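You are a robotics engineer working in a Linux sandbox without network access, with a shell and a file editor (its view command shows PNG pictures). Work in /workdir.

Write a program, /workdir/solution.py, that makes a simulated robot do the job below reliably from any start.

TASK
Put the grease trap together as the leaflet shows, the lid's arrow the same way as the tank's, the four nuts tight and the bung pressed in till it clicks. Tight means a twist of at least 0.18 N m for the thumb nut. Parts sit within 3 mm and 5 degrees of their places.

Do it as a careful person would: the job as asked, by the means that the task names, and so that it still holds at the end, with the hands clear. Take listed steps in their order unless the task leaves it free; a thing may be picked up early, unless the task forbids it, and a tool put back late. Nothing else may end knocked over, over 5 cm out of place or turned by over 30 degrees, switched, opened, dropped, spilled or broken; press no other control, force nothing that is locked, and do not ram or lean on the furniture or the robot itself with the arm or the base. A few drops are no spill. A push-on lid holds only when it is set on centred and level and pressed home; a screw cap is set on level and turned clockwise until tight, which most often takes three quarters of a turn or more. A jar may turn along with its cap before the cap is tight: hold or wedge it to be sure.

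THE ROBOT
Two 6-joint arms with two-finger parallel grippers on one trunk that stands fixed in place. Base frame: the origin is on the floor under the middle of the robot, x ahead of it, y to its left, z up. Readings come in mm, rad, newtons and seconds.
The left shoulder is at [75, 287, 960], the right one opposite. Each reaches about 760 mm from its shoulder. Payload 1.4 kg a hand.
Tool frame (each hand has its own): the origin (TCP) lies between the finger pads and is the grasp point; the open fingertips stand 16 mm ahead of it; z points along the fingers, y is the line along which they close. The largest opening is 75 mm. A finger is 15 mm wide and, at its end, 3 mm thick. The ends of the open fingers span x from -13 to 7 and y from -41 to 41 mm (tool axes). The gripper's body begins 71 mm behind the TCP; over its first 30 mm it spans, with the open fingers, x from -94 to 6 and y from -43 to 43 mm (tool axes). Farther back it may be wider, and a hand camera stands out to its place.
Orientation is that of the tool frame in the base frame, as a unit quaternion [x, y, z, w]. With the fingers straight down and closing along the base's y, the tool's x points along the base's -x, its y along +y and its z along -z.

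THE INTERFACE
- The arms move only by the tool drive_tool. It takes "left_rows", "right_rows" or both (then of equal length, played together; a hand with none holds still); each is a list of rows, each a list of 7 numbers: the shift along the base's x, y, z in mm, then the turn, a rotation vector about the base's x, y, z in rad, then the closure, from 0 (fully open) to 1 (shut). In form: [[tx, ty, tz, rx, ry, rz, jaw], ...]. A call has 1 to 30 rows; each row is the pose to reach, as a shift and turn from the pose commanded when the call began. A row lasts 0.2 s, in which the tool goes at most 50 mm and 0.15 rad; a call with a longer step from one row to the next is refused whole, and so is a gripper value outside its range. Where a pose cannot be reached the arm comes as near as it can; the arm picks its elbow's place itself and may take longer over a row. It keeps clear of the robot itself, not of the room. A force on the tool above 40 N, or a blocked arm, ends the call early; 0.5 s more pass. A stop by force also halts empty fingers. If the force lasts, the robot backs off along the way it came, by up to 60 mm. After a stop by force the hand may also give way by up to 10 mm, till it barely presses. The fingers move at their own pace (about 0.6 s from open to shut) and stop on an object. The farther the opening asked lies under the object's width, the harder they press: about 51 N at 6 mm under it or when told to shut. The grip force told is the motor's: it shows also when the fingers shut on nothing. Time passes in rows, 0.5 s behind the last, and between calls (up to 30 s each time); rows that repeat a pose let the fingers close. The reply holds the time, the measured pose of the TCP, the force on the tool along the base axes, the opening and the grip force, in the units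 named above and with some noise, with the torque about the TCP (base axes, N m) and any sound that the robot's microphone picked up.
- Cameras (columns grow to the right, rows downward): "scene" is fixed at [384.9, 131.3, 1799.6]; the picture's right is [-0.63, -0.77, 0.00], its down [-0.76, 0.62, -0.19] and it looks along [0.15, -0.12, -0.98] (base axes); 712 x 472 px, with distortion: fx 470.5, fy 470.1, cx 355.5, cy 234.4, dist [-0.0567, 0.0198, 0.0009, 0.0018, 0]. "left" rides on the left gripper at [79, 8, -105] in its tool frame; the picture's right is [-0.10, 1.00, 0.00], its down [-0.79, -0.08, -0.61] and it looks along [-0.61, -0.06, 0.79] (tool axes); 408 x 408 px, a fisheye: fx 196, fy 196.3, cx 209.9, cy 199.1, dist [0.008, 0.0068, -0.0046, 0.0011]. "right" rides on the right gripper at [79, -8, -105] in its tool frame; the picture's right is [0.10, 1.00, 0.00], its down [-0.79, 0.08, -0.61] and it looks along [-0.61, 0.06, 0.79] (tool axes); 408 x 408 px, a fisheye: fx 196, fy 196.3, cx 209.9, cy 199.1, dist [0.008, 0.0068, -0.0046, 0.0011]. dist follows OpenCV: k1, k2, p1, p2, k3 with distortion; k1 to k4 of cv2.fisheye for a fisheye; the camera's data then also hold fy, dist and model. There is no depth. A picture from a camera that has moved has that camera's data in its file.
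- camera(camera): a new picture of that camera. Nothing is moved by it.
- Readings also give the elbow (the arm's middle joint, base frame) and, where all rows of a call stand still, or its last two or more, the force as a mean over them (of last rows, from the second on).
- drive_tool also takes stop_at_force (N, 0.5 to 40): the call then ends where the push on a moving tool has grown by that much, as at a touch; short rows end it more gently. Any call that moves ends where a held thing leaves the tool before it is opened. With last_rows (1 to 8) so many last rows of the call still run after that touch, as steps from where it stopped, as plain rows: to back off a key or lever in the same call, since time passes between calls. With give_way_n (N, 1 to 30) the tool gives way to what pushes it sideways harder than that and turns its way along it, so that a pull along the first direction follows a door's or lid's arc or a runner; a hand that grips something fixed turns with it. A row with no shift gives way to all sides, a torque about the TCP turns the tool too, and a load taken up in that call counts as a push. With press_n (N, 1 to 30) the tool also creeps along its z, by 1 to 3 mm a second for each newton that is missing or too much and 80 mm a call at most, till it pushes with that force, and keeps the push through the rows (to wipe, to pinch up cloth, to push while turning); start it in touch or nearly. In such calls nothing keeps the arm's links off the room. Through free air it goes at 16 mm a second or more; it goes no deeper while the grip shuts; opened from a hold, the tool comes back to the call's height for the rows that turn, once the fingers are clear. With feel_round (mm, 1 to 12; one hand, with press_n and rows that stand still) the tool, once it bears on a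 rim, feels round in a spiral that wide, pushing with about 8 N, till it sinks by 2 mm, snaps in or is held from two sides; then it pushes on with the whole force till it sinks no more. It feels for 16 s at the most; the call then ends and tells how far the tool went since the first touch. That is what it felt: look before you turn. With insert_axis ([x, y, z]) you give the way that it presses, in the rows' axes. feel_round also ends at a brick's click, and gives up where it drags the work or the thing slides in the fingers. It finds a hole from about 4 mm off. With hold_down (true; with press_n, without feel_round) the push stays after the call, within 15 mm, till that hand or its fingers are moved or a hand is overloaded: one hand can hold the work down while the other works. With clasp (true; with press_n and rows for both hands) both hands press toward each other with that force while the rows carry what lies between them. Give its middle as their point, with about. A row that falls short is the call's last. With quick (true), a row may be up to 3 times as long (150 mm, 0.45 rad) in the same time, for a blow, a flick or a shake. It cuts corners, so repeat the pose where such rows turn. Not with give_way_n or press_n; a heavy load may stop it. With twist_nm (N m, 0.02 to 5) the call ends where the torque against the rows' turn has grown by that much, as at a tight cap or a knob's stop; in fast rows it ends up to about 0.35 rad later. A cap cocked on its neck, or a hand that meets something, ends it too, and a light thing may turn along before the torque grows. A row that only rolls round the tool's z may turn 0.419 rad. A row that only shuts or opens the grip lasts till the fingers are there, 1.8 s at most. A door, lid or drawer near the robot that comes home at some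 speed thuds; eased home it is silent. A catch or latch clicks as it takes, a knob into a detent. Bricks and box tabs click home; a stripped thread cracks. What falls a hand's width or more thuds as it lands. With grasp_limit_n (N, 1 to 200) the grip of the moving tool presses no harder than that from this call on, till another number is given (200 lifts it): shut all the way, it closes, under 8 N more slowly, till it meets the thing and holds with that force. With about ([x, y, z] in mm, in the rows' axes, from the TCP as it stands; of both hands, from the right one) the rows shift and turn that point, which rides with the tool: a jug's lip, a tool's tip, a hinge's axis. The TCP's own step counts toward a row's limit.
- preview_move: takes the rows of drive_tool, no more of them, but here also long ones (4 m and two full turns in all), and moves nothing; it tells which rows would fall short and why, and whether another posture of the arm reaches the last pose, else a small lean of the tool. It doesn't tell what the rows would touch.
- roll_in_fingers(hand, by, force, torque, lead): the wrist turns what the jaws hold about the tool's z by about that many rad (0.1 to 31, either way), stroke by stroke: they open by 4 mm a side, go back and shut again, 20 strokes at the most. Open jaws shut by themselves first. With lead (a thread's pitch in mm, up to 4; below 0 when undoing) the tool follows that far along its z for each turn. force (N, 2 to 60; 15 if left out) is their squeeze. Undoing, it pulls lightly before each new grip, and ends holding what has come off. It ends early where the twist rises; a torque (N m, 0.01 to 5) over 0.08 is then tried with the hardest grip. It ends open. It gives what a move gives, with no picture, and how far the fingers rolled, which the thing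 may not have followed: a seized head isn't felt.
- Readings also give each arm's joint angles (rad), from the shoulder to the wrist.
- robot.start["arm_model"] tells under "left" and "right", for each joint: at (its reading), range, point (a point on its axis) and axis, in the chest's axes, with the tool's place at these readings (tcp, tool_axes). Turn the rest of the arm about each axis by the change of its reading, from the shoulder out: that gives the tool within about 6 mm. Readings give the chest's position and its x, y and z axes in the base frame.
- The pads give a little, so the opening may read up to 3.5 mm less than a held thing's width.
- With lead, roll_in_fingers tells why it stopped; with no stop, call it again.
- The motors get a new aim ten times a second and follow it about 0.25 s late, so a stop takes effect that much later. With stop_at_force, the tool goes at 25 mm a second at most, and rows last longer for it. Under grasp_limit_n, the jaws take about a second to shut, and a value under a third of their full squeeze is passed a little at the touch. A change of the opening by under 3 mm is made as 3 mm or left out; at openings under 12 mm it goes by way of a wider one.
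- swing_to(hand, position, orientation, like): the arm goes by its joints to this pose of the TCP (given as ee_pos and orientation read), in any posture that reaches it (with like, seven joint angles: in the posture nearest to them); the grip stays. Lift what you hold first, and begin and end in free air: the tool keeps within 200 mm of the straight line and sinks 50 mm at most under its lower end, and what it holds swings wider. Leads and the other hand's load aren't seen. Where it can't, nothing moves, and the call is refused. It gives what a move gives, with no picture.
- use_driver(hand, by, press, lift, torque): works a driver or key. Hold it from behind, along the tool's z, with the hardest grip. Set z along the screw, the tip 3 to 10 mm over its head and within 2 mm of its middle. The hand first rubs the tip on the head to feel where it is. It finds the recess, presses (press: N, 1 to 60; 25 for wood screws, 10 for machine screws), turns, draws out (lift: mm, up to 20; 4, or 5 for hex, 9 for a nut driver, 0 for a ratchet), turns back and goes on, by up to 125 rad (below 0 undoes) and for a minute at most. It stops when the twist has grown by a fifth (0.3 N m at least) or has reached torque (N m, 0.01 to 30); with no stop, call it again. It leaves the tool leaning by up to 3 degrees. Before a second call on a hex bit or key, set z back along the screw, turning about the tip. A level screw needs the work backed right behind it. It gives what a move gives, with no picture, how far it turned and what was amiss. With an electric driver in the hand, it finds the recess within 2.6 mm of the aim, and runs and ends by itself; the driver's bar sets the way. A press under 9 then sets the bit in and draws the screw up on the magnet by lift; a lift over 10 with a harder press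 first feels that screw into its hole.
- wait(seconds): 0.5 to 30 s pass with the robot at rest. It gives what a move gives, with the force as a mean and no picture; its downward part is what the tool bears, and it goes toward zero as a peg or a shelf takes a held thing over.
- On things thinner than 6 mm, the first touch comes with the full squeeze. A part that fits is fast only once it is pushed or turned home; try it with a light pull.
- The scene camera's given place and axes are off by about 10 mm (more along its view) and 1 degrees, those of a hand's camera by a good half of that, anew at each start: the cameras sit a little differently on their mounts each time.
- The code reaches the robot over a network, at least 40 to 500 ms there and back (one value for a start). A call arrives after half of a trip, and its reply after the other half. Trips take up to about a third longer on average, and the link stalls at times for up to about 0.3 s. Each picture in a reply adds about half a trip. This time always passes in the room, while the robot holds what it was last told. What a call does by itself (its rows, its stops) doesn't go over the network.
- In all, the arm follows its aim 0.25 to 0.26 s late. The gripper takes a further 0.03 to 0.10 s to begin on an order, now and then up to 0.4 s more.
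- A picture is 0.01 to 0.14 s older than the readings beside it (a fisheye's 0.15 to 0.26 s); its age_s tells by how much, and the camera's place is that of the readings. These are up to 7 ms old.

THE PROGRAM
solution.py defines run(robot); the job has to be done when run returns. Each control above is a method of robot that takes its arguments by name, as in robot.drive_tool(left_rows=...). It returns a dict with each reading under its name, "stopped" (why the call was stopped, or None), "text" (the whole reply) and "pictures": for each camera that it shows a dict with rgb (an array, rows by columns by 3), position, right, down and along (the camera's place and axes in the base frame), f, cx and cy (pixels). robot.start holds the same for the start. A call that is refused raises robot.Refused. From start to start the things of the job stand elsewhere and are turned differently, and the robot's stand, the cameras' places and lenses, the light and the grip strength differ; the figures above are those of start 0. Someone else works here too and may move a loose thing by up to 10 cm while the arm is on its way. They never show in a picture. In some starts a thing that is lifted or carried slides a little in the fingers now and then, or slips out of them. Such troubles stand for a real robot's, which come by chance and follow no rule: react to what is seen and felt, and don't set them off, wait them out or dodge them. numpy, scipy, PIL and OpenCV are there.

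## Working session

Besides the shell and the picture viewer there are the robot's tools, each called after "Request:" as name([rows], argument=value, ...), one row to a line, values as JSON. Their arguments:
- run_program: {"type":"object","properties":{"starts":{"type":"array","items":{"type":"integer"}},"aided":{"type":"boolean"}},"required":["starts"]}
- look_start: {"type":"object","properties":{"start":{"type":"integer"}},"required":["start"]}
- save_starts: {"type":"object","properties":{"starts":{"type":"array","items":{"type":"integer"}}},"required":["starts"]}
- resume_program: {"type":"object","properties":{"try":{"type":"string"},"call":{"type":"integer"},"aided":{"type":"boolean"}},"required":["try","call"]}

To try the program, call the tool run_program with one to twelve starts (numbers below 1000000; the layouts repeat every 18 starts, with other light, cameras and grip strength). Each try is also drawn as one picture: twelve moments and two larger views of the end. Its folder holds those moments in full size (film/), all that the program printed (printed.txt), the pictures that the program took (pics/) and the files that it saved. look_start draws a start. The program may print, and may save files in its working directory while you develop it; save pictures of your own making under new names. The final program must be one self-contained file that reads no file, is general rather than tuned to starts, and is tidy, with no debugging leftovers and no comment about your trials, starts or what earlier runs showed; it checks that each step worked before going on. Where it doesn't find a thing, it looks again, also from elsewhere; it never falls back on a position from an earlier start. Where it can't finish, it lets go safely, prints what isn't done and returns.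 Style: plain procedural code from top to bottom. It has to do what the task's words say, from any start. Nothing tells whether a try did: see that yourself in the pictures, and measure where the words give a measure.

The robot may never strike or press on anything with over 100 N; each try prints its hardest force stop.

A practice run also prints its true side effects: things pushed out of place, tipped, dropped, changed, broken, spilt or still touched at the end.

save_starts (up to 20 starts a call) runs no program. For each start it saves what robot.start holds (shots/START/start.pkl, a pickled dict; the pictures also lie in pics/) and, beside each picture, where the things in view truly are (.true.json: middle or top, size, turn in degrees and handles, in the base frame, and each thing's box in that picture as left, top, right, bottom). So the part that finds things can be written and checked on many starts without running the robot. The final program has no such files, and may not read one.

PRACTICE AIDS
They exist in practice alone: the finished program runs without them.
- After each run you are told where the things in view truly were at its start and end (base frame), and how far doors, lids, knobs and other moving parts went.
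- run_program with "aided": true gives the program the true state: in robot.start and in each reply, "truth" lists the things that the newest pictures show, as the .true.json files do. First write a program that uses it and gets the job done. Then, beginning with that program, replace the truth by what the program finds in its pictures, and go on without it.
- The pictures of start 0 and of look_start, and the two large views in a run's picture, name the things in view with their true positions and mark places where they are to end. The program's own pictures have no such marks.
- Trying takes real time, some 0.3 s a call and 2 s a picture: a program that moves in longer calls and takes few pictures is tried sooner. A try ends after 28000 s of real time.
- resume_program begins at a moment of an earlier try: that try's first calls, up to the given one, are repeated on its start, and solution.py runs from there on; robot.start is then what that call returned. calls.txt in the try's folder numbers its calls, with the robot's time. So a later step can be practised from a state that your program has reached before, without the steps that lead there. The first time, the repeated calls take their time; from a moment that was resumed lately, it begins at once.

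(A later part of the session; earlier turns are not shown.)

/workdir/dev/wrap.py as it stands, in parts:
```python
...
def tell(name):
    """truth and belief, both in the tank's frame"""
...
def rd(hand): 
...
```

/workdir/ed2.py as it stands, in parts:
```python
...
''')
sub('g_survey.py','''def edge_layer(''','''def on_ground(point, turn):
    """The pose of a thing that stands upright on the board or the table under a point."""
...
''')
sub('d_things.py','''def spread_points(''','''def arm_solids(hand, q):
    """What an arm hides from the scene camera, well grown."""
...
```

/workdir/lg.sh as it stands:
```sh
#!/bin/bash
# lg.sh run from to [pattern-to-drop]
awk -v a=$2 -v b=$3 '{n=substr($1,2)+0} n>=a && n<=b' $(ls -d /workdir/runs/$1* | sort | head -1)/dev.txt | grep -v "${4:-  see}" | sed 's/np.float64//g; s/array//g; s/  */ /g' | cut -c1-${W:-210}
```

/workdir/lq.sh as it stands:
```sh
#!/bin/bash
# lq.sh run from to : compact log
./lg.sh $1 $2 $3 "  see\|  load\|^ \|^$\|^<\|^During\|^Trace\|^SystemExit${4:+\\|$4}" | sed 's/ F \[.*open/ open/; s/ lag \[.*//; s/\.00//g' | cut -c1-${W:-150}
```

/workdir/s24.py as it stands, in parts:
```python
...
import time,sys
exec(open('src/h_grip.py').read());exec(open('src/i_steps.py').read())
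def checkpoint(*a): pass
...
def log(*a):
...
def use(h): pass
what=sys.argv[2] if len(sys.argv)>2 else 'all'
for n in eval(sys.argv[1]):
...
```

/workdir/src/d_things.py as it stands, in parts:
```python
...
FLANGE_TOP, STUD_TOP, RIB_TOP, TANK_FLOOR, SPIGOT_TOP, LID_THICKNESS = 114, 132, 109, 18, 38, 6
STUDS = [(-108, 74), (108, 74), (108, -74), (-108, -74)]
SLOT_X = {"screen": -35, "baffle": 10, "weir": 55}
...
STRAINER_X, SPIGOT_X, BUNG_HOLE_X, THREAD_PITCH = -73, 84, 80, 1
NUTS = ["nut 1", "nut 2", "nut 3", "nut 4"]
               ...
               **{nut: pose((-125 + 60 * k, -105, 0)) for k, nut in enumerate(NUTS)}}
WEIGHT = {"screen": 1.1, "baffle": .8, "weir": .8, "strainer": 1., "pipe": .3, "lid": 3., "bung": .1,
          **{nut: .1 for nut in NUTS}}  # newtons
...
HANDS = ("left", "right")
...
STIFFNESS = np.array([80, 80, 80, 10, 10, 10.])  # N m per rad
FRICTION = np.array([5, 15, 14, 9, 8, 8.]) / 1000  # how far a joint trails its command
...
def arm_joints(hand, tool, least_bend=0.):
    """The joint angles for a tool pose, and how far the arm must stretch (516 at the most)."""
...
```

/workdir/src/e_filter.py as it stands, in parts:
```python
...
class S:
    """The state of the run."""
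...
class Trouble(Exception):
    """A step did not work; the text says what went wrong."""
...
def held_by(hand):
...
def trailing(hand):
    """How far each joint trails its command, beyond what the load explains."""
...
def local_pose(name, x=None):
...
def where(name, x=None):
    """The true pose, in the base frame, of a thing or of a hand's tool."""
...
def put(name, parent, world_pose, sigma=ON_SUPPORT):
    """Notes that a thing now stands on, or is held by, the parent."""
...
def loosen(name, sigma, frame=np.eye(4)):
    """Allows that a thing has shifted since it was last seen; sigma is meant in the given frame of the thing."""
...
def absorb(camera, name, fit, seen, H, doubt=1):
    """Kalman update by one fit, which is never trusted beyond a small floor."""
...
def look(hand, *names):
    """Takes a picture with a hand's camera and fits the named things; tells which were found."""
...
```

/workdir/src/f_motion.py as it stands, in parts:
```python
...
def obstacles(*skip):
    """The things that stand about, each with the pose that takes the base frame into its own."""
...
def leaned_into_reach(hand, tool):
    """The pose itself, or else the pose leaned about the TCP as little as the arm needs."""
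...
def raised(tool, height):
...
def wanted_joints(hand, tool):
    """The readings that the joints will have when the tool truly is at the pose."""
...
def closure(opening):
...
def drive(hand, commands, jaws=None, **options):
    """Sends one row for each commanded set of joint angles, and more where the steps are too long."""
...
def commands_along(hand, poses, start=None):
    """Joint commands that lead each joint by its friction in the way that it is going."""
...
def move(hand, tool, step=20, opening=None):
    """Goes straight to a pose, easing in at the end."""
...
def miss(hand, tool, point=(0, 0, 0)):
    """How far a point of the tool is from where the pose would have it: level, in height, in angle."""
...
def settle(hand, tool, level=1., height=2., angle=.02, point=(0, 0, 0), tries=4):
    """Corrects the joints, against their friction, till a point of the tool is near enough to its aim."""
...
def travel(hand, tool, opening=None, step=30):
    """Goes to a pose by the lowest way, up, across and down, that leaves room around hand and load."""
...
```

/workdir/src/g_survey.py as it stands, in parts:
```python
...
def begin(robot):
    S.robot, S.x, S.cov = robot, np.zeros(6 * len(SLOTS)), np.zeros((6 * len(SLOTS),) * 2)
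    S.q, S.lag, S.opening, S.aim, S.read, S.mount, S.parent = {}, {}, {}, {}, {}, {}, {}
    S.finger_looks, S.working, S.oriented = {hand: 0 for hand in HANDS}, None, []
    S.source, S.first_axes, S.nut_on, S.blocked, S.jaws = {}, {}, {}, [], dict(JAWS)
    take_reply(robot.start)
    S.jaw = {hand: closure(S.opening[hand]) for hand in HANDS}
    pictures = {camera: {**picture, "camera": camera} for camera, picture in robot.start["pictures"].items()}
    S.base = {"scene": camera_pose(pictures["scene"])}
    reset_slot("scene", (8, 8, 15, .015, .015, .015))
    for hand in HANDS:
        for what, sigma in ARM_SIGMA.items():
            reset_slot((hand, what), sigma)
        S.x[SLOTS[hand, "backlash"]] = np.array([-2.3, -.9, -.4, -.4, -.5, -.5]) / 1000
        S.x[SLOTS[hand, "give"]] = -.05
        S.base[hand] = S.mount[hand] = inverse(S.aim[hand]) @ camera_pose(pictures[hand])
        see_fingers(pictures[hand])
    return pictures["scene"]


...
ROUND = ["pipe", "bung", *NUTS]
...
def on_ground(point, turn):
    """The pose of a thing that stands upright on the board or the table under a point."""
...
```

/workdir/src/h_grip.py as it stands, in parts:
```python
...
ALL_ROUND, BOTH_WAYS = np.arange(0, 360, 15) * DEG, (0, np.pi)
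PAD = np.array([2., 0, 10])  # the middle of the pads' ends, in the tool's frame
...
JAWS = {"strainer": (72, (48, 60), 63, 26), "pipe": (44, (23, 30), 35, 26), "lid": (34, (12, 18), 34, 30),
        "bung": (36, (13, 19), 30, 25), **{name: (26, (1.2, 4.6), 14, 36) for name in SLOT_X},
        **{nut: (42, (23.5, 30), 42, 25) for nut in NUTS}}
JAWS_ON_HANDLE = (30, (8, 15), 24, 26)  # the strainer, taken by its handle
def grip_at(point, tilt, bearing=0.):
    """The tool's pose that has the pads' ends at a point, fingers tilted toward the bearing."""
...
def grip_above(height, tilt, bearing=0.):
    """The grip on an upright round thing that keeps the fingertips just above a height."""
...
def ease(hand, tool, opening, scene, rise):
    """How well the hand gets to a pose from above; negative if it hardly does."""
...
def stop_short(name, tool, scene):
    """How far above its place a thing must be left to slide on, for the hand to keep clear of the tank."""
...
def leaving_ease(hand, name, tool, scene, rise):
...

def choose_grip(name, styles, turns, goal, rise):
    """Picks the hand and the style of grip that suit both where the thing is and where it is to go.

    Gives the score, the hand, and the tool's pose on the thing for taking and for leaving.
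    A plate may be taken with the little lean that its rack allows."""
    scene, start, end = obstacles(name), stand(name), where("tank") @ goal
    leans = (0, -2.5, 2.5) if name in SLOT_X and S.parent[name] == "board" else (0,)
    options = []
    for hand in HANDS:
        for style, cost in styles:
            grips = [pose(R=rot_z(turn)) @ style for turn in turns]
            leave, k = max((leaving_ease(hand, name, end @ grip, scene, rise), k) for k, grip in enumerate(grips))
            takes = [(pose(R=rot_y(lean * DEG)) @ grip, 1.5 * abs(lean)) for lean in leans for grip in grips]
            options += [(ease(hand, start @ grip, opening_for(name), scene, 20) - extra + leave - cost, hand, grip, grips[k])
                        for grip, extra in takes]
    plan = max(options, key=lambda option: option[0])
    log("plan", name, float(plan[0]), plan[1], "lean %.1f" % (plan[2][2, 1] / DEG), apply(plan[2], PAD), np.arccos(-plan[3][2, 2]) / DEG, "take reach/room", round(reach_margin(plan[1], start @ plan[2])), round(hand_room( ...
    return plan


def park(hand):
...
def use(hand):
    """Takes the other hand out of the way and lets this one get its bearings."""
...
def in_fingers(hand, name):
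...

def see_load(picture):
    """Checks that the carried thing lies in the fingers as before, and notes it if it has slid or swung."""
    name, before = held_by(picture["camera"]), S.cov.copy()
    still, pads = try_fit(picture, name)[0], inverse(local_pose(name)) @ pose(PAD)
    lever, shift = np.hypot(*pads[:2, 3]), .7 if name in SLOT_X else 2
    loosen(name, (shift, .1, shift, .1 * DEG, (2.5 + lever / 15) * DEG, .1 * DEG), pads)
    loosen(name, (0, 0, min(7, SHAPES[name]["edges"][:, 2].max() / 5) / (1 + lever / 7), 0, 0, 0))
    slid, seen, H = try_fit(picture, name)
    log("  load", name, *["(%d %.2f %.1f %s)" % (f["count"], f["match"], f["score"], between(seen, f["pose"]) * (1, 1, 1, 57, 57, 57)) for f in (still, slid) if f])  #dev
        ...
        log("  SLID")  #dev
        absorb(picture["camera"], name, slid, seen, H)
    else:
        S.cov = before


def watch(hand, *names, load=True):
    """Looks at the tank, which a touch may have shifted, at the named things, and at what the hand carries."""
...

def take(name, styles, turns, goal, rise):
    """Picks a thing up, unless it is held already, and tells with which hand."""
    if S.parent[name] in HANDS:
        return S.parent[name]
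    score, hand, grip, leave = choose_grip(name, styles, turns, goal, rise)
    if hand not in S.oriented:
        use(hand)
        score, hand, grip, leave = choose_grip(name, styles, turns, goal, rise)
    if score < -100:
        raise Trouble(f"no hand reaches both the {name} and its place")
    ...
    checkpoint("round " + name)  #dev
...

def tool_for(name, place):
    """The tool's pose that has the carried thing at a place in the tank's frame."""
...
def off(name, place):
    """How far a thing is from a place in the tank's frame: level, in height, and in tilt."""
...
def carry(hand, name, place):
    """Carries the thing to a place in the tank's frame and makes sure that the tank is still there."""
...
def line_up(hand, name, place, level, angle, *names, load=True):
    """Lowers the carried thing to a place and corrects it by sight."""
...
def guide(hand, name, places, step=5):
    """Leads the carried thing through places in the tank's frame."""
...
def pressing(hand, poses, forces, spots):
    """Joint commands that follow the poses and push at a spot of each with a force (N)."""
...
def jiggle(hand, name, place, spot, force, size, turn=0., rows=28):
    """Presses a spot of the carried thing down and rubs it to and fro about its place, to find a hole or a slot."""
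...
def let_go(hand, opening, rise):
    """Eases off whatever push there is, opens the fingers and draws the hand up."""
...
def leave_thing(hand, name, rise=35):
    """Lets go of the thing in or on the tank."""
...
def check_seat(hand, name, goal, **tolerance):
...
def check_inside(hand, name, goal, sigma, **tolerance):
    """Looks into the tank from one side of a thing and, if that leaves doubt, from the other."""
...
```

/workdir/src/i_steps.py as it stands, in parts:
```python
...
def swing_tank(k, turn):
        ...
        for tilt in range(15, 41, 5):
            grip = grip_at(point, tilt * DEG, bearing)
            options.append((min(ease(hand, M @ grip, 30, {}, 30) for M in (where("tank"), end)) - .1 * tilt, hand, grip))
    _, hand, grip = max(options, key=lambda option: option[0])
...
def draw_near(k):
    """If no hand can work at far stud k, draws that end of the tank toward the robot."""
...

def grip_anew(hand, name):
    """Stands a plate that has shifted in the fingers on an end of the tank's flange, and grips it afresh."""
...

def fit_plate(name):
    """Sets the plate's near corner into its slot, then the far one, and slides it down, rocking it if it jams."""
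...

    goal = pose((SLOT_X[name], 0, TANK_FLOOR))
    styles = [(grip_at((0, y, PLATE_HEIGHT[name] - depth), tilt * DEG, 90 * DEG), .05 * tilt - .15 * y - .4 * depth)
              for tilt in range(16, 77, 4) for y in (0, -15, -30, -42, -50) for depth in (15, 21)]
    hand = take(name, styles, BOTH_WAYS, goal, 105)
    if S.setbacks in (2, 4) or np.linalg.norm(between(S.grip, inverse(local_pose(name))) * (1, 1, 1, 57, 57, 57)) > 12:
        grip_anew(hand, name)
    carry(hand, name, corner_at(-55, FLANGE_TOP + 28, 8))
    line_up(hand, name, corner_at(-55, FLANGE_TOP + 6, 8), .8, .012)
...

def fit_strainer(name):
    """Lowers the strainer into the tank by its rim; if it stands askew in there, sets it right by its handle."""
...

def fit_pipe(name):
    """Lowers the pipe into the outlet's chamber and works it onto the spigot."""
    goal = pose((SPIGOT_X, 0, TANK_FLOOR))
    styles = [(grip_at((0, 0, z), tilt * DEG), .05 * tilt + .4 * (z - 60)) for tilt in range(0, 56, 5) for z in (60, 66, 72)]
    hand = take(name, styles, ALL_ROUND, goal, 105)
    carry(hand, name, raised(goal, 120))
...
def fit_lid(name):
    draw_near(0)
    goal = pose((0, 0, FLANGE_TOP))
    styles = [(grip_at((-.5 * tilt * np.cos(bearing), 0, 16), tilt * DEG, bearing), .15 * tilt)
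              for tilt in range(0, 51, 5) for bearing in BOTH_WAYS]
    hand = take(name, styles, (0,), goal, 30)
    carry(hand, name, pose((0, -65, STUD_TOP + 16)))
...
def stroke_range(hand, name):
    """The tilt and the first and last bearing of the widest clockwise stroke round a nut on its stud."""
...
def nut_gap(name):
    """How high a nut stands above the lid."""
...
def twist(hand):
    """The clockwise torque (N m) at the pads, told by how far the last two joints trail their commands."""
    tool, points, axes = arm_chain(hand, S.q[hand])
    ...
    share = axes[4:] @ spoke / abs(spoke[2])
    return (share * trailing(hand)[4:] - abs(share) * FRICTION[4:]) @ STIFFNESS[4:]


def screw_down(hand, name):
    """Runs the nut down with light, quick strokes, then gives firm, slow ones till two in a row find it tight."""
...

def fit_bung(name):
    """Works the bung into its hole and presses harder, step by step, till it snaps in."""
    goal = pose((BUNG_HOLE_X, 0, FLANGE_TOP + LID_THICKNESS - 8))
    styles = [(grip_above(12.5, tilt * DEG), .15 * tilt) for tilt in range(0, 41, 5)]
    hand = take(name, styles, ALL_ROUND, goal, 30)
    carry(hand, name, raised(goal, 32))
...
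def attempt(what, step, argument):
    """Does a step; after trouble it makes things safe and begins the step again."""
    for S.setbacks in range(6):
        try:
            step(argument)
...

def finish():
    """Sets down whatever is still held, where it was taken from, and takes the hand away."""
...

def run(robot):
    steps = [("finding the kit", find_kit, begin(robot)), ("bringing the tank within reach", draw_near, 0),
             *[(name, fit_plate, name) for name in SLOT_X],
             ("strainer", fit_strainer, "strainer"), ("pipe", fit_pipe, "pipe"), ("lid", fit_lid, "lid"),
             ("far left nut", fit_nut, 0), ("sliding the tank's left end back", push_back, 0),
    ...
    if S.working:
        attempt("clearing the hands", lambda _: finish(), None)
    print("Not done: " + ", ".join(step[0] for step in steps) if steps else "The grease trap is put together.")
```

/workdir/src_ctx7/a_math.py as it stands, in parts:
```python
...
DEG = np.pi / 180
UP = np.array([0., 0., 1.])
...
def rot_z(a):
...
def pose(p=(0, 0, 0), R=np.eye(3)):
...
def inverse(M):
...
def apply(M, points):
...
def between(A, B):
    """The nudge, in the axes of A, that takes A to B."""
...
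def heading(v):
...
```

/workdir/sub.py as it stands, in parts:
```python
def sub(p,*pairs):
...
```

View /workdir/runs/037_start0/film.png

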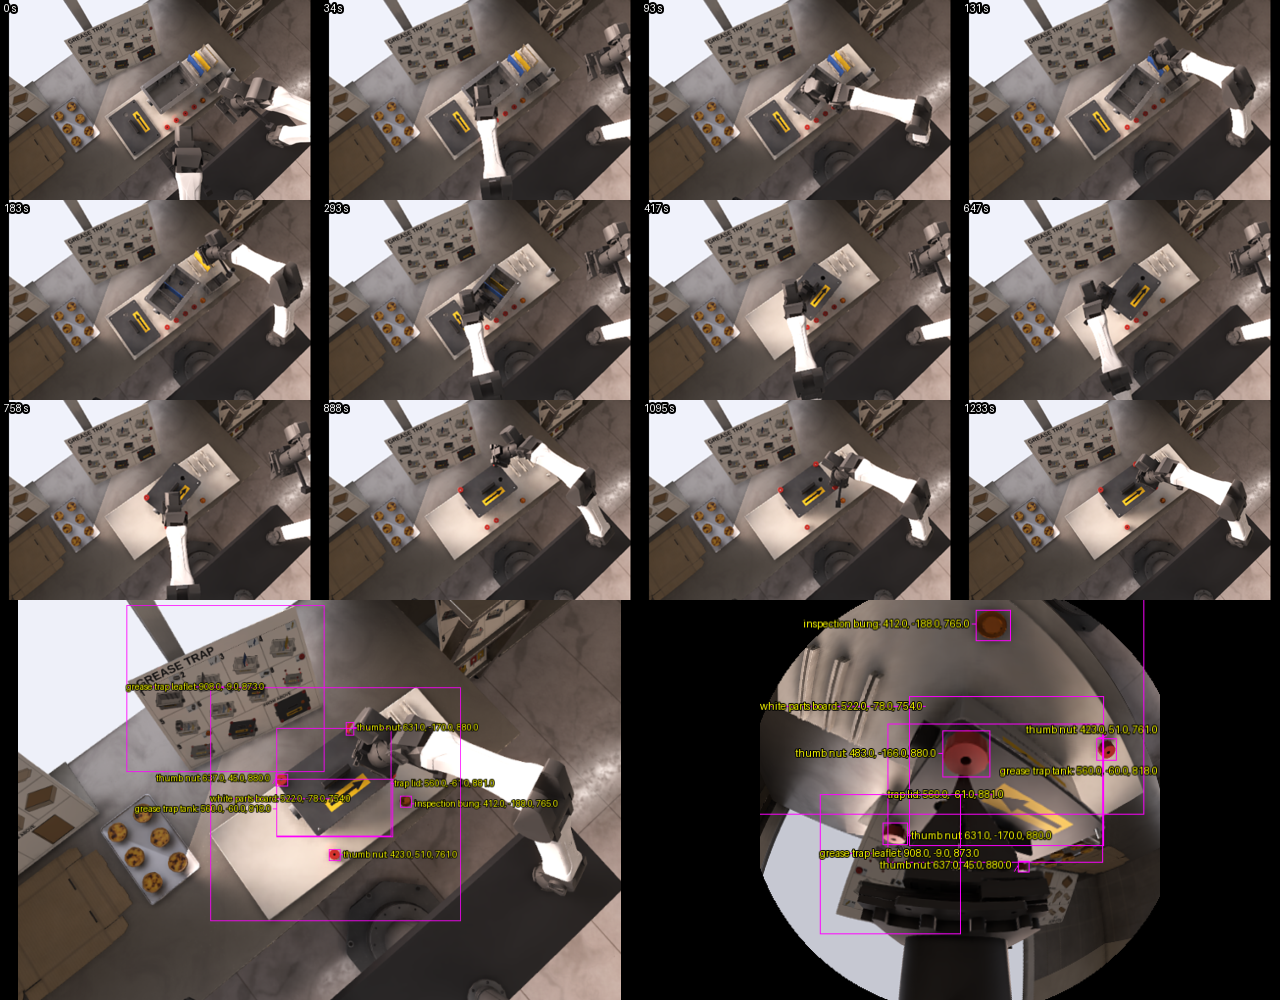

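```bash
cd /workdir && ./lq.sh 037_start0 517 575 | grep -v crept | cut -c1-140; grep -h "closing in" runs/037_start0/dev.txt | awk '{n=substr($1,2)+0} n>517&&n<541' | sed 's/.*F/F/' ; ./lq.sh 037_start0 186 254 | grep -v crept | cut -c1-120
```

```text
[517] == done far left nut t=737 real=511
[526] closing in [ 6.6 0. -1.5 -0.1 1.3 -0.1] open 30.10 grip 0
[531] closing in [ 6.7 0.4 -1.7 -0.2 1.3 -0.2] open 30.10 grip 0
[536] closing in [ 6.5 -0.1 -1.6 -0.2 1.3 -0.3] open 30.10 grip 0.10
[540] closed in [ 6.5 0.4 -1.6 -0.1 1.3 -0. ]
[540] TROUBLE sliding the tank's left end back the fingers do not get round the tank
[540] == trouble sliding the tank's left end back t=756 real=524
[553] closing in [ 0.4 -0.3 -1.3 0.2 -0.3 0.2] open 30.30 grip 0
[553] closed in [ 0.4 -0.3 -1.3 0.2 -0.3 0.2]
[554] stud open 5.30 grip 51.20
[556] drag 7.70 [ 0.6 -1.4 -0. ] 0.10 -14.86 [-3.4 16.1 -0.1] tilt [0.3 0.1] [[539.0, -74.0, 818.0], -78.0, 0] open 5.30 grip 52
[558] drag 8.90 [-0.1 0.1 -0. ] -0.06 -14.82 [-3.6 15.8 -0.1] tilt [0.3 0.1] [[539.0, -74.0, 818.0], -78.0, 0] open 5.30 grip 50.80
[560] drag 10.10 [ 0.1 0.2 -0. ] 0.24 -14.85 [-3.8 15.9 -0.1] tilt [0.2 0.1] [[539.0, -74.0, 818.0], -78.0, 0] open 5.30 grip 51.30
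[562] drag 11.30 [ 0.1 0. -0. ] -0.07 -14.86 [-3.9 15.8 -0.2] tilt [0.3 0.2] [[539.0, -74.0, 818.0], -78.0, 0] open 5.30 grip 50.40
[564] drag 10.30 [19.6 17.3 0. ] 27.39 -8.58 [-17.5 23.6 0. ] tilt [0.3 0.1] [[549.0, -67.0, 818.0], -84.0, 0] open 5.40 grip 51.10
[566] drag 11.50 [0.2 0.4 0. ] 0.77 -8.28 [-17.7 23.4 0.1] tilt [0.2 0.1] [[549.0, -67.0, 818.0], -84.0, 0] open 5.40 grip 51
[568] drag 11.50 [10.6 8. 0. ] 11.48 -5.19 [-15.5 29.8 -0.2] tilt [0.2 0. ] [[554.0, -63.0, 818.0], -88.0, 0] open 5.40 grip 50.90
[570] drag 10.50 [13.6 8. 0. ] 14.96 -1.41 [-18.7 35.6 -0.1] tilt [0.3 0. ] [[560.0, -60.0, 818.0], -91.0, 0] open 5.40 grip 50.50
[573] == done sliding the tank's left end back t=792 real=549
[573] far 1 586.15
[573] plan nut 1 7.90 right lean 0.0 [ 0. 0. 11.1] 40 take reach/room 120 3 short 0 leave reach/room [37, 29] 7.80
[573] plan nut 2 8.02 right lean 0.0 [ 0. 0. 11.1] 40 take reach/room 167 3 short 0 leave reach/room [37, 29] 7.80
[573] plan nut 3 8.52 right lean 0.0 [ 0. 0. 11.1] 40 take reach/room 165 3.10 short 0 leave reach/room [37, 29] 7.80
[573] plan nut 3 8.52 right lean 0.0 [ 0. 0. 11.1] 40 take reach/room 165 3.10 short 0 leave reach/room [37, 29] 7.80
F [-2.9  1.9  2.8] T [ 2. -4.  2.] open 30.10 grip 0.00 lag [ -2.9  16.5   4.6 -27.   -0.9  -7.3]
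F [-3.6  1.6  2.6] T [ 6. -6.  3.] open 30.10 grip 0.00 lag [ -1.2   7.3   2.3 -50.1  -0.5  -2.8]
F [-1.   1.2  2.1] T [5. 3. 3.] open 30.10 grip 0.10 lag [ -1.1   2.9   1.7 -49.7  -0.3  -7.2]
[189] truth strainer [-73.8 -0.7 122. ] yaw 1 tilt 1 | belief [-72.9 0.4 123.6] yaw 90.0 tilt 0.6
[191] truth strainer [-73.5 0.3 121. ] yaw 1 tilt 1 | belief [-72.8 1.8 122.1] yaw 90.4 tilt 0.4
[193] truth strainer [-71. -2.3 69. ] yaw 0 tilt 1 | belief [-70.8 -0.6 71.2] yaw 90.0 tilt 0.5
[195] truth strainer [-71. -2.3 40. ] yaw 0 tilt 1 | belief [-71.1 -1.4 40.7] yaw 89.9 tilt 0.9
[198] truth strainer [-73. -1.9 39. ] yaw 0 tilt 1 | belief [-72.9 -0.1 40.1] yaw 90.0 tilt 0.4
[201] truth strainer [-73.8 -0.7 46. ] yaw 0 tilt 0 | belief [-73.2 0.9 46.5] yaw 90.1 tilt 0.3
[201] 26 open 57.10 grip 51.50
[205] truth strainer [-72.4 -4. 18. ] yaw 0 tilt 0 | belief [-72.5 -2.4 18.4] yaw 90.2 tilt 0.3
[205] left True [2.3 0.4 0.3]
[207] truth strainer [-72.4 -4. 18. ] yaw 0 tilt 0 | belief [-71.7 -2.8 18.6] yaw 89.7 tilt 0.9
[207] left True [3.4 0.6 0.9]
[207] TROUBLE strainer the strainer does not sit in its place
[207] == trouble strainer t=273 real=183
[209] plan strainer 11.69 left lean 0.0 [ 0. 0. 83.] 45 take reach/room 60 8.60 short 0 leave reach/room [59, 21] 7.20
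[216] truth strainer [-72.4 -4. 18. ] yaw 0 tilt 0 | belief [-72.1 -3.7 18.4] yaw 89.7 tilt 0.9
[218] closing in [-1.7 0.5 -2. -0.2 -0.1 0.2] open 24.50 grip 0
[223] closing in [-1.8 1.2 0. -0.6 -0.4 0.2] open 24.50 grip 0.10
[227] closing in [-0.5 0.9 -0.7 -0.7 0.3 0.2] open 24.50 grip 0
[227] closed in [-0.5 0.9 -0.7 -0.7 0.3 0.2]
[227] == round strainer t=299 real=193
[228] shut open 11.60 grip 51.30
[229] lifted 0 16.39 [ 8.4 1.1 5.1 0.5 0.8 -0.8] open 11.60 grip 51.30
[230] lifted 1.50 23.70 [ 1. 3.2 2.4 -0.3 -0.1 0.1] open 11.60 grip 50.80
[230] truth strainer [-72.4 -4. 18. ] yaw 0 tilt 0 | belief [-69.8 1.3 42.5] yaw 90.0 tilt 1.0
[230] == took strainer t=304 real=196
[232] truth strainer [-71.6 -0.1 18. ] yaw 0 tilt 0 | belief [-71. -0.1 19.2] yaw 90.0 tilt 0.5
[235] truth strainer [-71.6 -0.1 18. ] yaw 0 tilt 0 | belief [-70.6 0.6 19.8] yaw 90.6 tilt 0.6
[238] truth strainer [-72.4 1.1 18. ] yaw 0 tilt 0 | belief [-71.2 1. 19.5] yaw 89.9 tilt 0.7
[241] truth strainer [-72.4 1.1 18. ] yaw 0 tilt 0 | belief [-71.9 1.1 19.2] yaw 89.8 tilt 0.6
[244] truth strainer [-72.4 1.1 18. ] yaw 0 tilt 0 | belief [-71.7 1.4 19.2] yaw 90.3 tilt 0.5
[247] truth strainer [-73.3 1.3 18. ] yaw 0 tilt 0 | belief [-71.7 1.4 19. ] yaw 90.1 tilt 0.5
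[250] truth strainer [-73.3 1.3 18. ] yaw 0 tilt 0 | belief [-72.1 1.7 19.2] yaw 90.1 tilt 0.5
[250] 0 open 11.60 grip 51
[254] truth strainer [-73.3 1.3 18. ] yaw 0 tilt 0 | belief [-73.2 0.4 20.3] yaw 89.8 tilt 0.2
[254] left True [0.4 2.3 0.2]
[254] == done strainer t=324 real=212
[254] plan pipe 3.44 right lean 0.0 [ 0. 0. 72.] 50 take reach/room 87 16 short 0 leave reach/room [95, 59] 2.70
```

```bash
cd /workdir && cat > ed3.py <<'EOF'
from sub import sub
s=open('src/i_steps.py').read()
a=s.index('def grip_anew'); b=s.index('def fit_plate')
ga=s[a:b]; s=s[:a]+s[b:]
a=s.index('def fit_strainer'); b=s.index('def fit_pipe')
s=s[:a]+'''def leave_strainer(hand, name, level):
    """Lowers the strainer as far as the hand can go, centres it in its chamber and lets it slide to the floor."""
    short, middle = max(stop_short(name, tool_for(name, GOAL[name]), obstacles(name)), 4), (0, 0, 30)
    guide(hand, name, [raised(GOAL[name], short)], 8)
    for _ in range(5):
        watch(hand, load=False)
        if off(name, GOAL[name])[1] > short + 14:
            raise Trouble("the strainer does not go down into the tank")
        aim = tool_for(name, raised(GOAL[name], short))
        if miss(hand, aim, apply(local_pose(name), middle))[0] < level:
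            break
        settle(hand, aim, .7 * level, 2, .012, apply(local_pose(name), middle), 2)
    log(short, *rd(hand))  #dev
    leave_thing(hand, name)


def fit_strainer(name):
    """Takes the strainer by its rim and lowers it into the inlet's chamber."""
    goal = GOAL[name]
    hand = take(name, [(grip_at((0, 0, 81), tilt * DEG), .05 * tilt) for tilt in range(0, 56, 5)], goal, 105)
    carry(hand, name, raised(goal, 122))
    line_up(hand, name, raised(goal, 104), 1, .015)
    guide(hand, name, [raised(goal, 55)], 8)
    watch(hand)
    if off(name, goal)[1] > 69:
        raise Trouble("the strainer does not go into the tank")
    leave_strainer(hand, name, 1.5)
    check_inside(hand, name, goal, (2, 2, 1.5, .5 * DEG, .5 * DEG, 1 * DEG), level=8)


def centre_strainer(name):
    """Unless the strainer has landed right in the middle of its chamber, sets it there by its handle."""
    if S.setbacks == 0 and off(name, GOAL[name])[0] < 1:
        return
    S.jaws[name] = JAWS_ON_HANDLE
    styles = [(grip_at((0, 0, 83), tilt * DEG, 90 * DEG), .05 * tilt) for tilt in range(0, 56, 5)]
    hand = take(name, styles, GOAL[name], 30)
    if off(name, GOAL[name])[0] > 10:
        carry(hand, name, raised(GOAL[name], 122))
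    leave_strainer(hand, name, .9)
    check_inside(hand, name, GOAL[name], (1, 1, 1.5, .5 * DEG, .5 * DEG, 1 * DEG), level=2.2)


'''+s[b:]
a=s.index('def screw_down'); b=s.index('def fit_bung')
s=s[:a]+'''def stroke(start, end, step):
    """The bearings of a stroke's rows, with a gentle start and stop."""
    count = int(abs(end - start) / step) + 1
    return start + (end - start) * np.r_[np.arange(count) + .5, count] / count


def screw_down(hand, name):
    """Runs the nut down with light, quick strokes, then tightens it with firm ones, shorter once it resists."""
    def tool_at(bearing):
        return pose(where(name)[:3, 3]) @ grip_at((0, 0, 11.5), tilt, bearing)

    tilt, first, last = stroke_range(hand, name)
    travel(hand, raised(tool_at(first), 22), 40)
    watch(hand, "lid", name)
    move(hand, tool_at(first), 8)
    turned, firm, resisted = 0, False, []
    while turned < 12 * 2 * np.pi and len(resisted) < 8:
        loosen(name, (0, 0, .4, 0, 0, 0))
        shown = watch(hand, "lid", name)[name]
        settle(hand, tool_at(first), 2, 2, .04, PAD, 2)
        firm = firm or nut_gap(name) < .4
        end = max(last, first - (30 if resisted else 75 if firm else 180) * DEG)
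        poses = [tool_at(bearing) for bearing in stroke(first, end, .1 if firm else .3)]
        commands = pressing(hand, poses, [-2 * UP] * len(poses), [where(name)[:3, 3]] * len(poses))
        drive(hand, [arm_joints(hand, S.aim[hand])[0]] + commands, [1] * (len(poses) + 1),
              quick=True, grasp_limit_n=40 if firm else 10)
        turned, torque = turned + first - end, twist(hand)
        log("turned", turned / 6.283, firm, float(torque), S.reply[hand + "_wrist_torque"][2], float(nut_gap(name)), np.array(miss(hand, tool_at(end))), *rd(hand)[4:])  #dev
        tell(name)  #dev
        if not in_fingers(hand, name):
            if not shown:
                put(name, hand, where(name))
            raise Trouble("the nut is not in the fingers")
        if firm and torque > .15:
            resisted.append(torque)
        if len(resisted) > 2 and max(resisted) > .22:
            print(f"{name}: tightened with {max(resisted):.2f} N m")
            return let_go(hand, 40, 30)
        firm = firm or torque > .1 and nut_gap(name) < 3.5
        if nut_gap(name) > .5:
            S.base[name] = raised(S.base[name], -THREAD_PITCH * (first - end) / (2 * np.pi))
        poses = [tool_at(bearing) for bearing in stroke(end, first, .33)]
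        drive(hand, [wanted_joints(hand, tool_at(end))] + commands_along(hand, poses), [closure(40)] * (len(poses) + 1), quick=True)
    raise Trouble("the nut does not get tight")


def nut_on(k):
    stud = pose((*STUDS[k], 0))
    return next((nut for nut in NUTS if S.parent[nut] == "tank" and off(nut, stud)[0] < 8), None)


def set_nut(k):
    """Takes the handiest free nut and works it onto stud k."""
    stud = pose((*STUDS[k], STUD_TOP))
    styles = [(grip_above(4, tilt * DEG), .1 * tilt + max(tilt - 40, 0)) for tilt in (0, 10, 20, 25, 30, 35, 40, 45)]
    free = [nut for nut in NUTS if S.parent[nut] in HANDS] or sorted({*NUTS} - {*map(nut_on, range(4))})
    name = max(free, key=lambda nut: len(free) == 1 or choose_grip(nut, styles, raised(stud, -7), 25)[0])
    hand = take(name, styles, raised(stud, -7), 25)
    carry(hand, name, raised(stud, 22))
    line_up(hand, name, raised(stud, 4), .6, .02, "lid")
    for n in range(5):
        jiggle(hand, name, raised(stud, -1), (0, 0, 0), 1.5, 2 + .4 * n, rows=20)
        watch(hand, "lid")
        level, above, _ = off(name, stud)
        log("on stud", float(level), float(above), *rd(hand))  #dev
        if above < -3.5 or level > 5:
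            break
    if not -10 < above < -3.5 or level > 3:
        raise Trouble("the nut does not find its stud")
    leave_thing(hand, name, 22)
    check_seat(hand, name, raised(stud, -7), level=4)
    checkpoint("nut placed %d" % k)  #dev


def fit_nut(k):
    if k < 2:
        draw_near(k)
    if not nut_on(k):
        set_nut(k)
    screw_down(S.working, nut_on(k))


'''+s[b:]
a=s.index('def finish'); b=s.index('def run(')
s=s[:a]+'''def finish(hand):
    """Sets down whatever is still held and takes the hand away."""
    if held_by(hand):
        set_back(hand, held_by(hand))
    park(hand)


'''+s[b:]
open('src/i_steps.py','w').write(s)
sub('i_steps.py',
'''    goal = pose((SLOT_X[name], 0, TANK_FLOOR))
''','''    goal = GOAL[name]
''',
'''    hand = take(name, styles, BOTH_WAYS, goal, 105)
    if S.setbacks in (2, 4) or np.linalg.norm(between(S.grip, inverse(local_pose(name))) * (1, 1, 1, 57, 57, 57)) > 12:
        grip_anew(hand, name)
''','''    hand = take(name, styles, goal, 105)
''',
'goal = pose((SPIGOT_X, 0, TANK_FLOOR))','goal = GOAL[name]','take(name, styles, ALL_ROUND, goal, 105)','take(name, styles, goal, 105)',
'    goal = pose((0, 0, FLANGE_TOP))\n','    goal = GOAL[name]\n','take(name, styles, (0,), goal, 30)','take(name, styles, goal, 30)',
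'goal = pose((BUNG_HOLE_X, 0, FLANGE_TOP + LID_THICKNESS - 8))','goal = GOAL[name]','take(name, styles, ALL_ROUND, goal, 30)','take(name, styles, goal, 30)',
'''            grip = grip_at(point, tilt * DEG, bearing)
''','''            grip = pose((*STUDS[k], 0)) @ grip_above(STUD_TOP - 9.5, tilt * DEG, bearing)
''',
'''    """The clockwise torque (N m) at the pads, told by how far the last two joints trail their commands."""''',
'''    """The clockwise torque (N m) at the pads: the mean of the reading and of what the last two joints' lag tells."""''',
'''    return (share * trailing(hand)[4:] - abs(share) * FRICTION[4:]) @ STIFFNESS[4:]
''','''    by_lag = (share * trailing(hand)[4:] - abs(share) * FRICTION[4:]) @ STIFFNESS[4:]
    return (by_lag + S.reply[hand + "_wrist_torque"][2] - FRICTION[5] * STIFFNESS[5]) / 2
''',
'''    for S.setbacks in range(6):
        try:''','''    for setbacks in range(8):
        S.setbacks = setbacks
        try:''',
'''("strainer", fit_strainer, "strainer"), ("pipe", fit_pipe, "pipe"), ("lid", fit_lid, "lid"),''',
'''("strainer", fit_strainer, "strainer"), ("centring the strainer", centre_strainer, "strainer"),
             ("pipe", fit_pipe, "pipe"), ("lid", fit_lid, "lid"),''',
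'attempt("clearing the hands", lambda _: finish(), None)','attempt("clearing the hands", finish, S.working)')
sub('d_things.py','''WEIGHT = {''','''# The places in the tank's frame, as the leaflet shows them.
GOAL = {"strainer": pose((STRAINER_X, 0, TANK_FLOOR), rot_z(90 * DEG)), "pipe": pose((SPIGOT_X, 0, TANK_FLOOR)),
        "lid": pose((0, 0, FLANGE_TOP)), "bung": pose((BUNG_HOLE_X, 0, FLANGE_TOP + LID_THICKNESS - 8)),
        **{name: pose((x, 0, TANK_FLOOR)) for name, x in SLOT_X.items()}}
WEIGHT = {''')
sub('g_survey.py','S.source, S.first_axes, S.nut_on, S.blocked, S.jaws = {}, {}, {}, [], dict(JAWS)','S.source, S.first_axes, S.blocked, S.jaws = {}, {}, [], dict(JAWS)')
sub('h_grip.py',
'''def choose_grip(name, styles, turns, goal, rise):''','''def alike_turns(name):
    """The turns about its upright axis after which a thing is as before."""
    return [pose(R=rot_z(turn)) for turn in ((0,) if name == "lid" else ALL_ROUND if name in ROUND else BOTH_WAYS)]


def choose_grip(name, styles, goal, rise):''',
'grips = [pose(R=rot_z(turn)) @ style for turn in turns]','grips = [turn @ style for turn in alike_turns(name)]',
'''        absorb(picture["camera"], name, slid, seen, H)
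    else:
        S.cov = before
''','''        absorb(picture["camera"], name, slid, seen, H)
        if not holds_well(picture["camera"], name):
            raise Trouble(f"the {name} has shifted in the fingers")
    else:
        S.cov = before
''',
'''def see_load(''','''def holds_well(hand, name):
    """Whether the carried thing still lies in the fingers so that it can be brought to its place."""
    goal, rise = S.errand
    shift = np.linalg.norm(between(S.grip, inverse(local_pose(name))) * (1, 1, 1, 57, 57, 57))
    planned, now = (leaving_ease(hand, name, tool, obstacles(name), rise)
                    for tool in (where("tank") @ goal @ S.grip, tool_for(name, goal)))
    log("  holds", float(shift), float(planned), float(now))  #dev
    return shift < 4 or shift < 13 and now > planned - 12


def see_load(''',
'''def take(name, styles, turns, goal, rise):
    """Picks a thing up, unless it is held already, and tells with which hand."""
    if S.parent[name] in HANDS:
        return S.parent[name]
    score, hand, grip, leave = choose_grip(name, styles, turns, goal, rise)
    if hand not in S.oriented:
        use(hand)
        score, hand, grip, leave = choose_grip(name, styles, turns, goal, rise)
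''',ga+'''def set_back(hand, name):
    """Sets the carried thing down where it was first taken from."""
    scene = obstacles(name)
    places = [inverse(where("tank")) @ S.source[name] @ turn for turn in alike_turns(name)]
    place = max(places, key=lambda place: ease(hand, tool_for(name, place), S.jaws[name][0], scene, 25))
    travel(hand, leaned_into_reach(hand, tool_for(name, raised(place, 28))))
    look(hand, "board", "tank")
    for height in (8, -3):
        move(hand, leaned_into_reach(hand, tool_for(name, raised(place, height))), 5)
    put(name, "board", on_ground(where(name)[:3, 3], heading(where(name)[:3, 0])), (3, 3, .3, .005, .005, .03))
    let_go(hand, S.jaws[name][0], 40)


def take(name, styles, goal, rise):
    """Picks a thing up and tells with which hand.  One that is held already gets a new grip if it needs one."""
    hand, S.errand = S.parent[name], (goal, rise)
    if hand in HANDS:
        if S.setbacks % 3 and holds_well(hand, name):
            return hand
        if name in SLOT_X:
            grip_anew(hand, name)
            return hand
        set_back(hand, name)
    score, hand, grip, leave = choose_grip(name, styles, goal, rise)
    if hand not in S.oriented:
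        use(hand)
        score, hand, grip, leave = choose_grip(name, styles, goal, rise)
''')
EOF
python3 ed3.py && python3 - <<'EOF'
s=open('/workdir/s24.py').read()
print(s[s.index('what=sys.argv'):])
EOF
```

```text
what=sys.argv[2] if len(sys.argv)>2 else 'all'
for n in eval(sys.argv[1]):
    ideal(n);S.oriented=list(HANDS);S.setbacks=0;print('start',n);draw_near(0)
    for f,a,goal in [(fit_plate,p,pose((SLOT_X[p],0,18))) for p in SLOT_X]+[(fit_strainer,'strainer',pose((STRAINER_X,0,18),rot_z(90*DEG))),(fit_pipe,'pipe',pose((84,0,18))),(fit_lid,'lid',pose((0,0,114)))]:
        try: f(a) if what=='all' or a in what else 0
        except Stop: pass
        put(a,'tank',where('tank')@goal)
    if what=='all' or 'nut' in what:
      for k in range(4):
        try: fit_nut(k)
        except Stop: pass
        put(S.last[1],'tank',where('tank')@pose((*STUDS[k],125)))
        try: stroke_range(*S.last)
        except Trouble as t: print(t)
        if k<2: push_back(k)
      try: fit_bung('bung')
      except Stop: pass
```

```bash
cd /workdir; ls; wc -l src/*.py; cat build.py; cat dev/full.py
```

```text
ba0.py
build.py
dev
e1.py
e2.py
ed1.py
ed2.py
ed3.py
exp
fing.pkl
fing.py
geo.pkl
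geo.py
geoF.pkl
kin.py
lay.pkl
lg.sh
lib.py
lq.sh
pics
runs
s1.py
s10.py
s11.py
s12.py
s13.py
s14.py
s15.py
s16.py
s17.py
s18.py
s19.py
s2.py
s20.py
s21.py
s22.py
s23.py
s24.py
s25.py
s26.py
s27.py
s28.py
s29.py
s3.py
s30.py
s31.py
s32.py
s33.py
s34.py
s35.py
s36.py
s4.py
s5.py
s6.py
s7.py
s7b.py
s8.py
s9.py
shots
show.py
show2.py
solution.py
src
src_ctx3
src_ctx4
src_ctx5
src_ctx6
src_ctx7
start0
sub.py
tl.py
v
vis0.py
   74 src/a_math.py
  103 src/b_shapes.py
  164 src/c_vision.py
  201 src/d_things.py
  236 src/e_filter.py
  223 src/f_motion.py
  195 src/g_survey.py
  411 src/h_grip.py
  430 src/i_steps.py
 2037 total
"""build.py final | build.py dev/x.py [run call]"""
import sys,glob,base64,zlib
src=''.join(open(f).read() for f in sorted(glob.glob('/workdir/src/[a-z]_*.py')))
if sys.argv[1]=='final':
    src=''.join(l for l in src.splitlines(True) if not l.rstrip().endswith('#dev'))
else:
    src+=open('/workdir/dev/wrap.py').read()+open(sys.argv[1]).read()
    if len(sys.argv)>2:
        d=sorted(glob.glob('/workdir/runs/%s*'%sys.argv[2]))[0];print(d)
        src+='\nRESUME=(%d,%r)\n'%(int(sys.argv[3]),base64.b64encode(zlib.compress(open(d+'/ck_%s.pkl'%sys.argv[3],'rb').read())).decode())
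    src+='\nrun=_dev_run(run)\n'
open('/workdir/solution.py','w').write(src);compile(src,'s','exec')
DEV['troubles']=5
```

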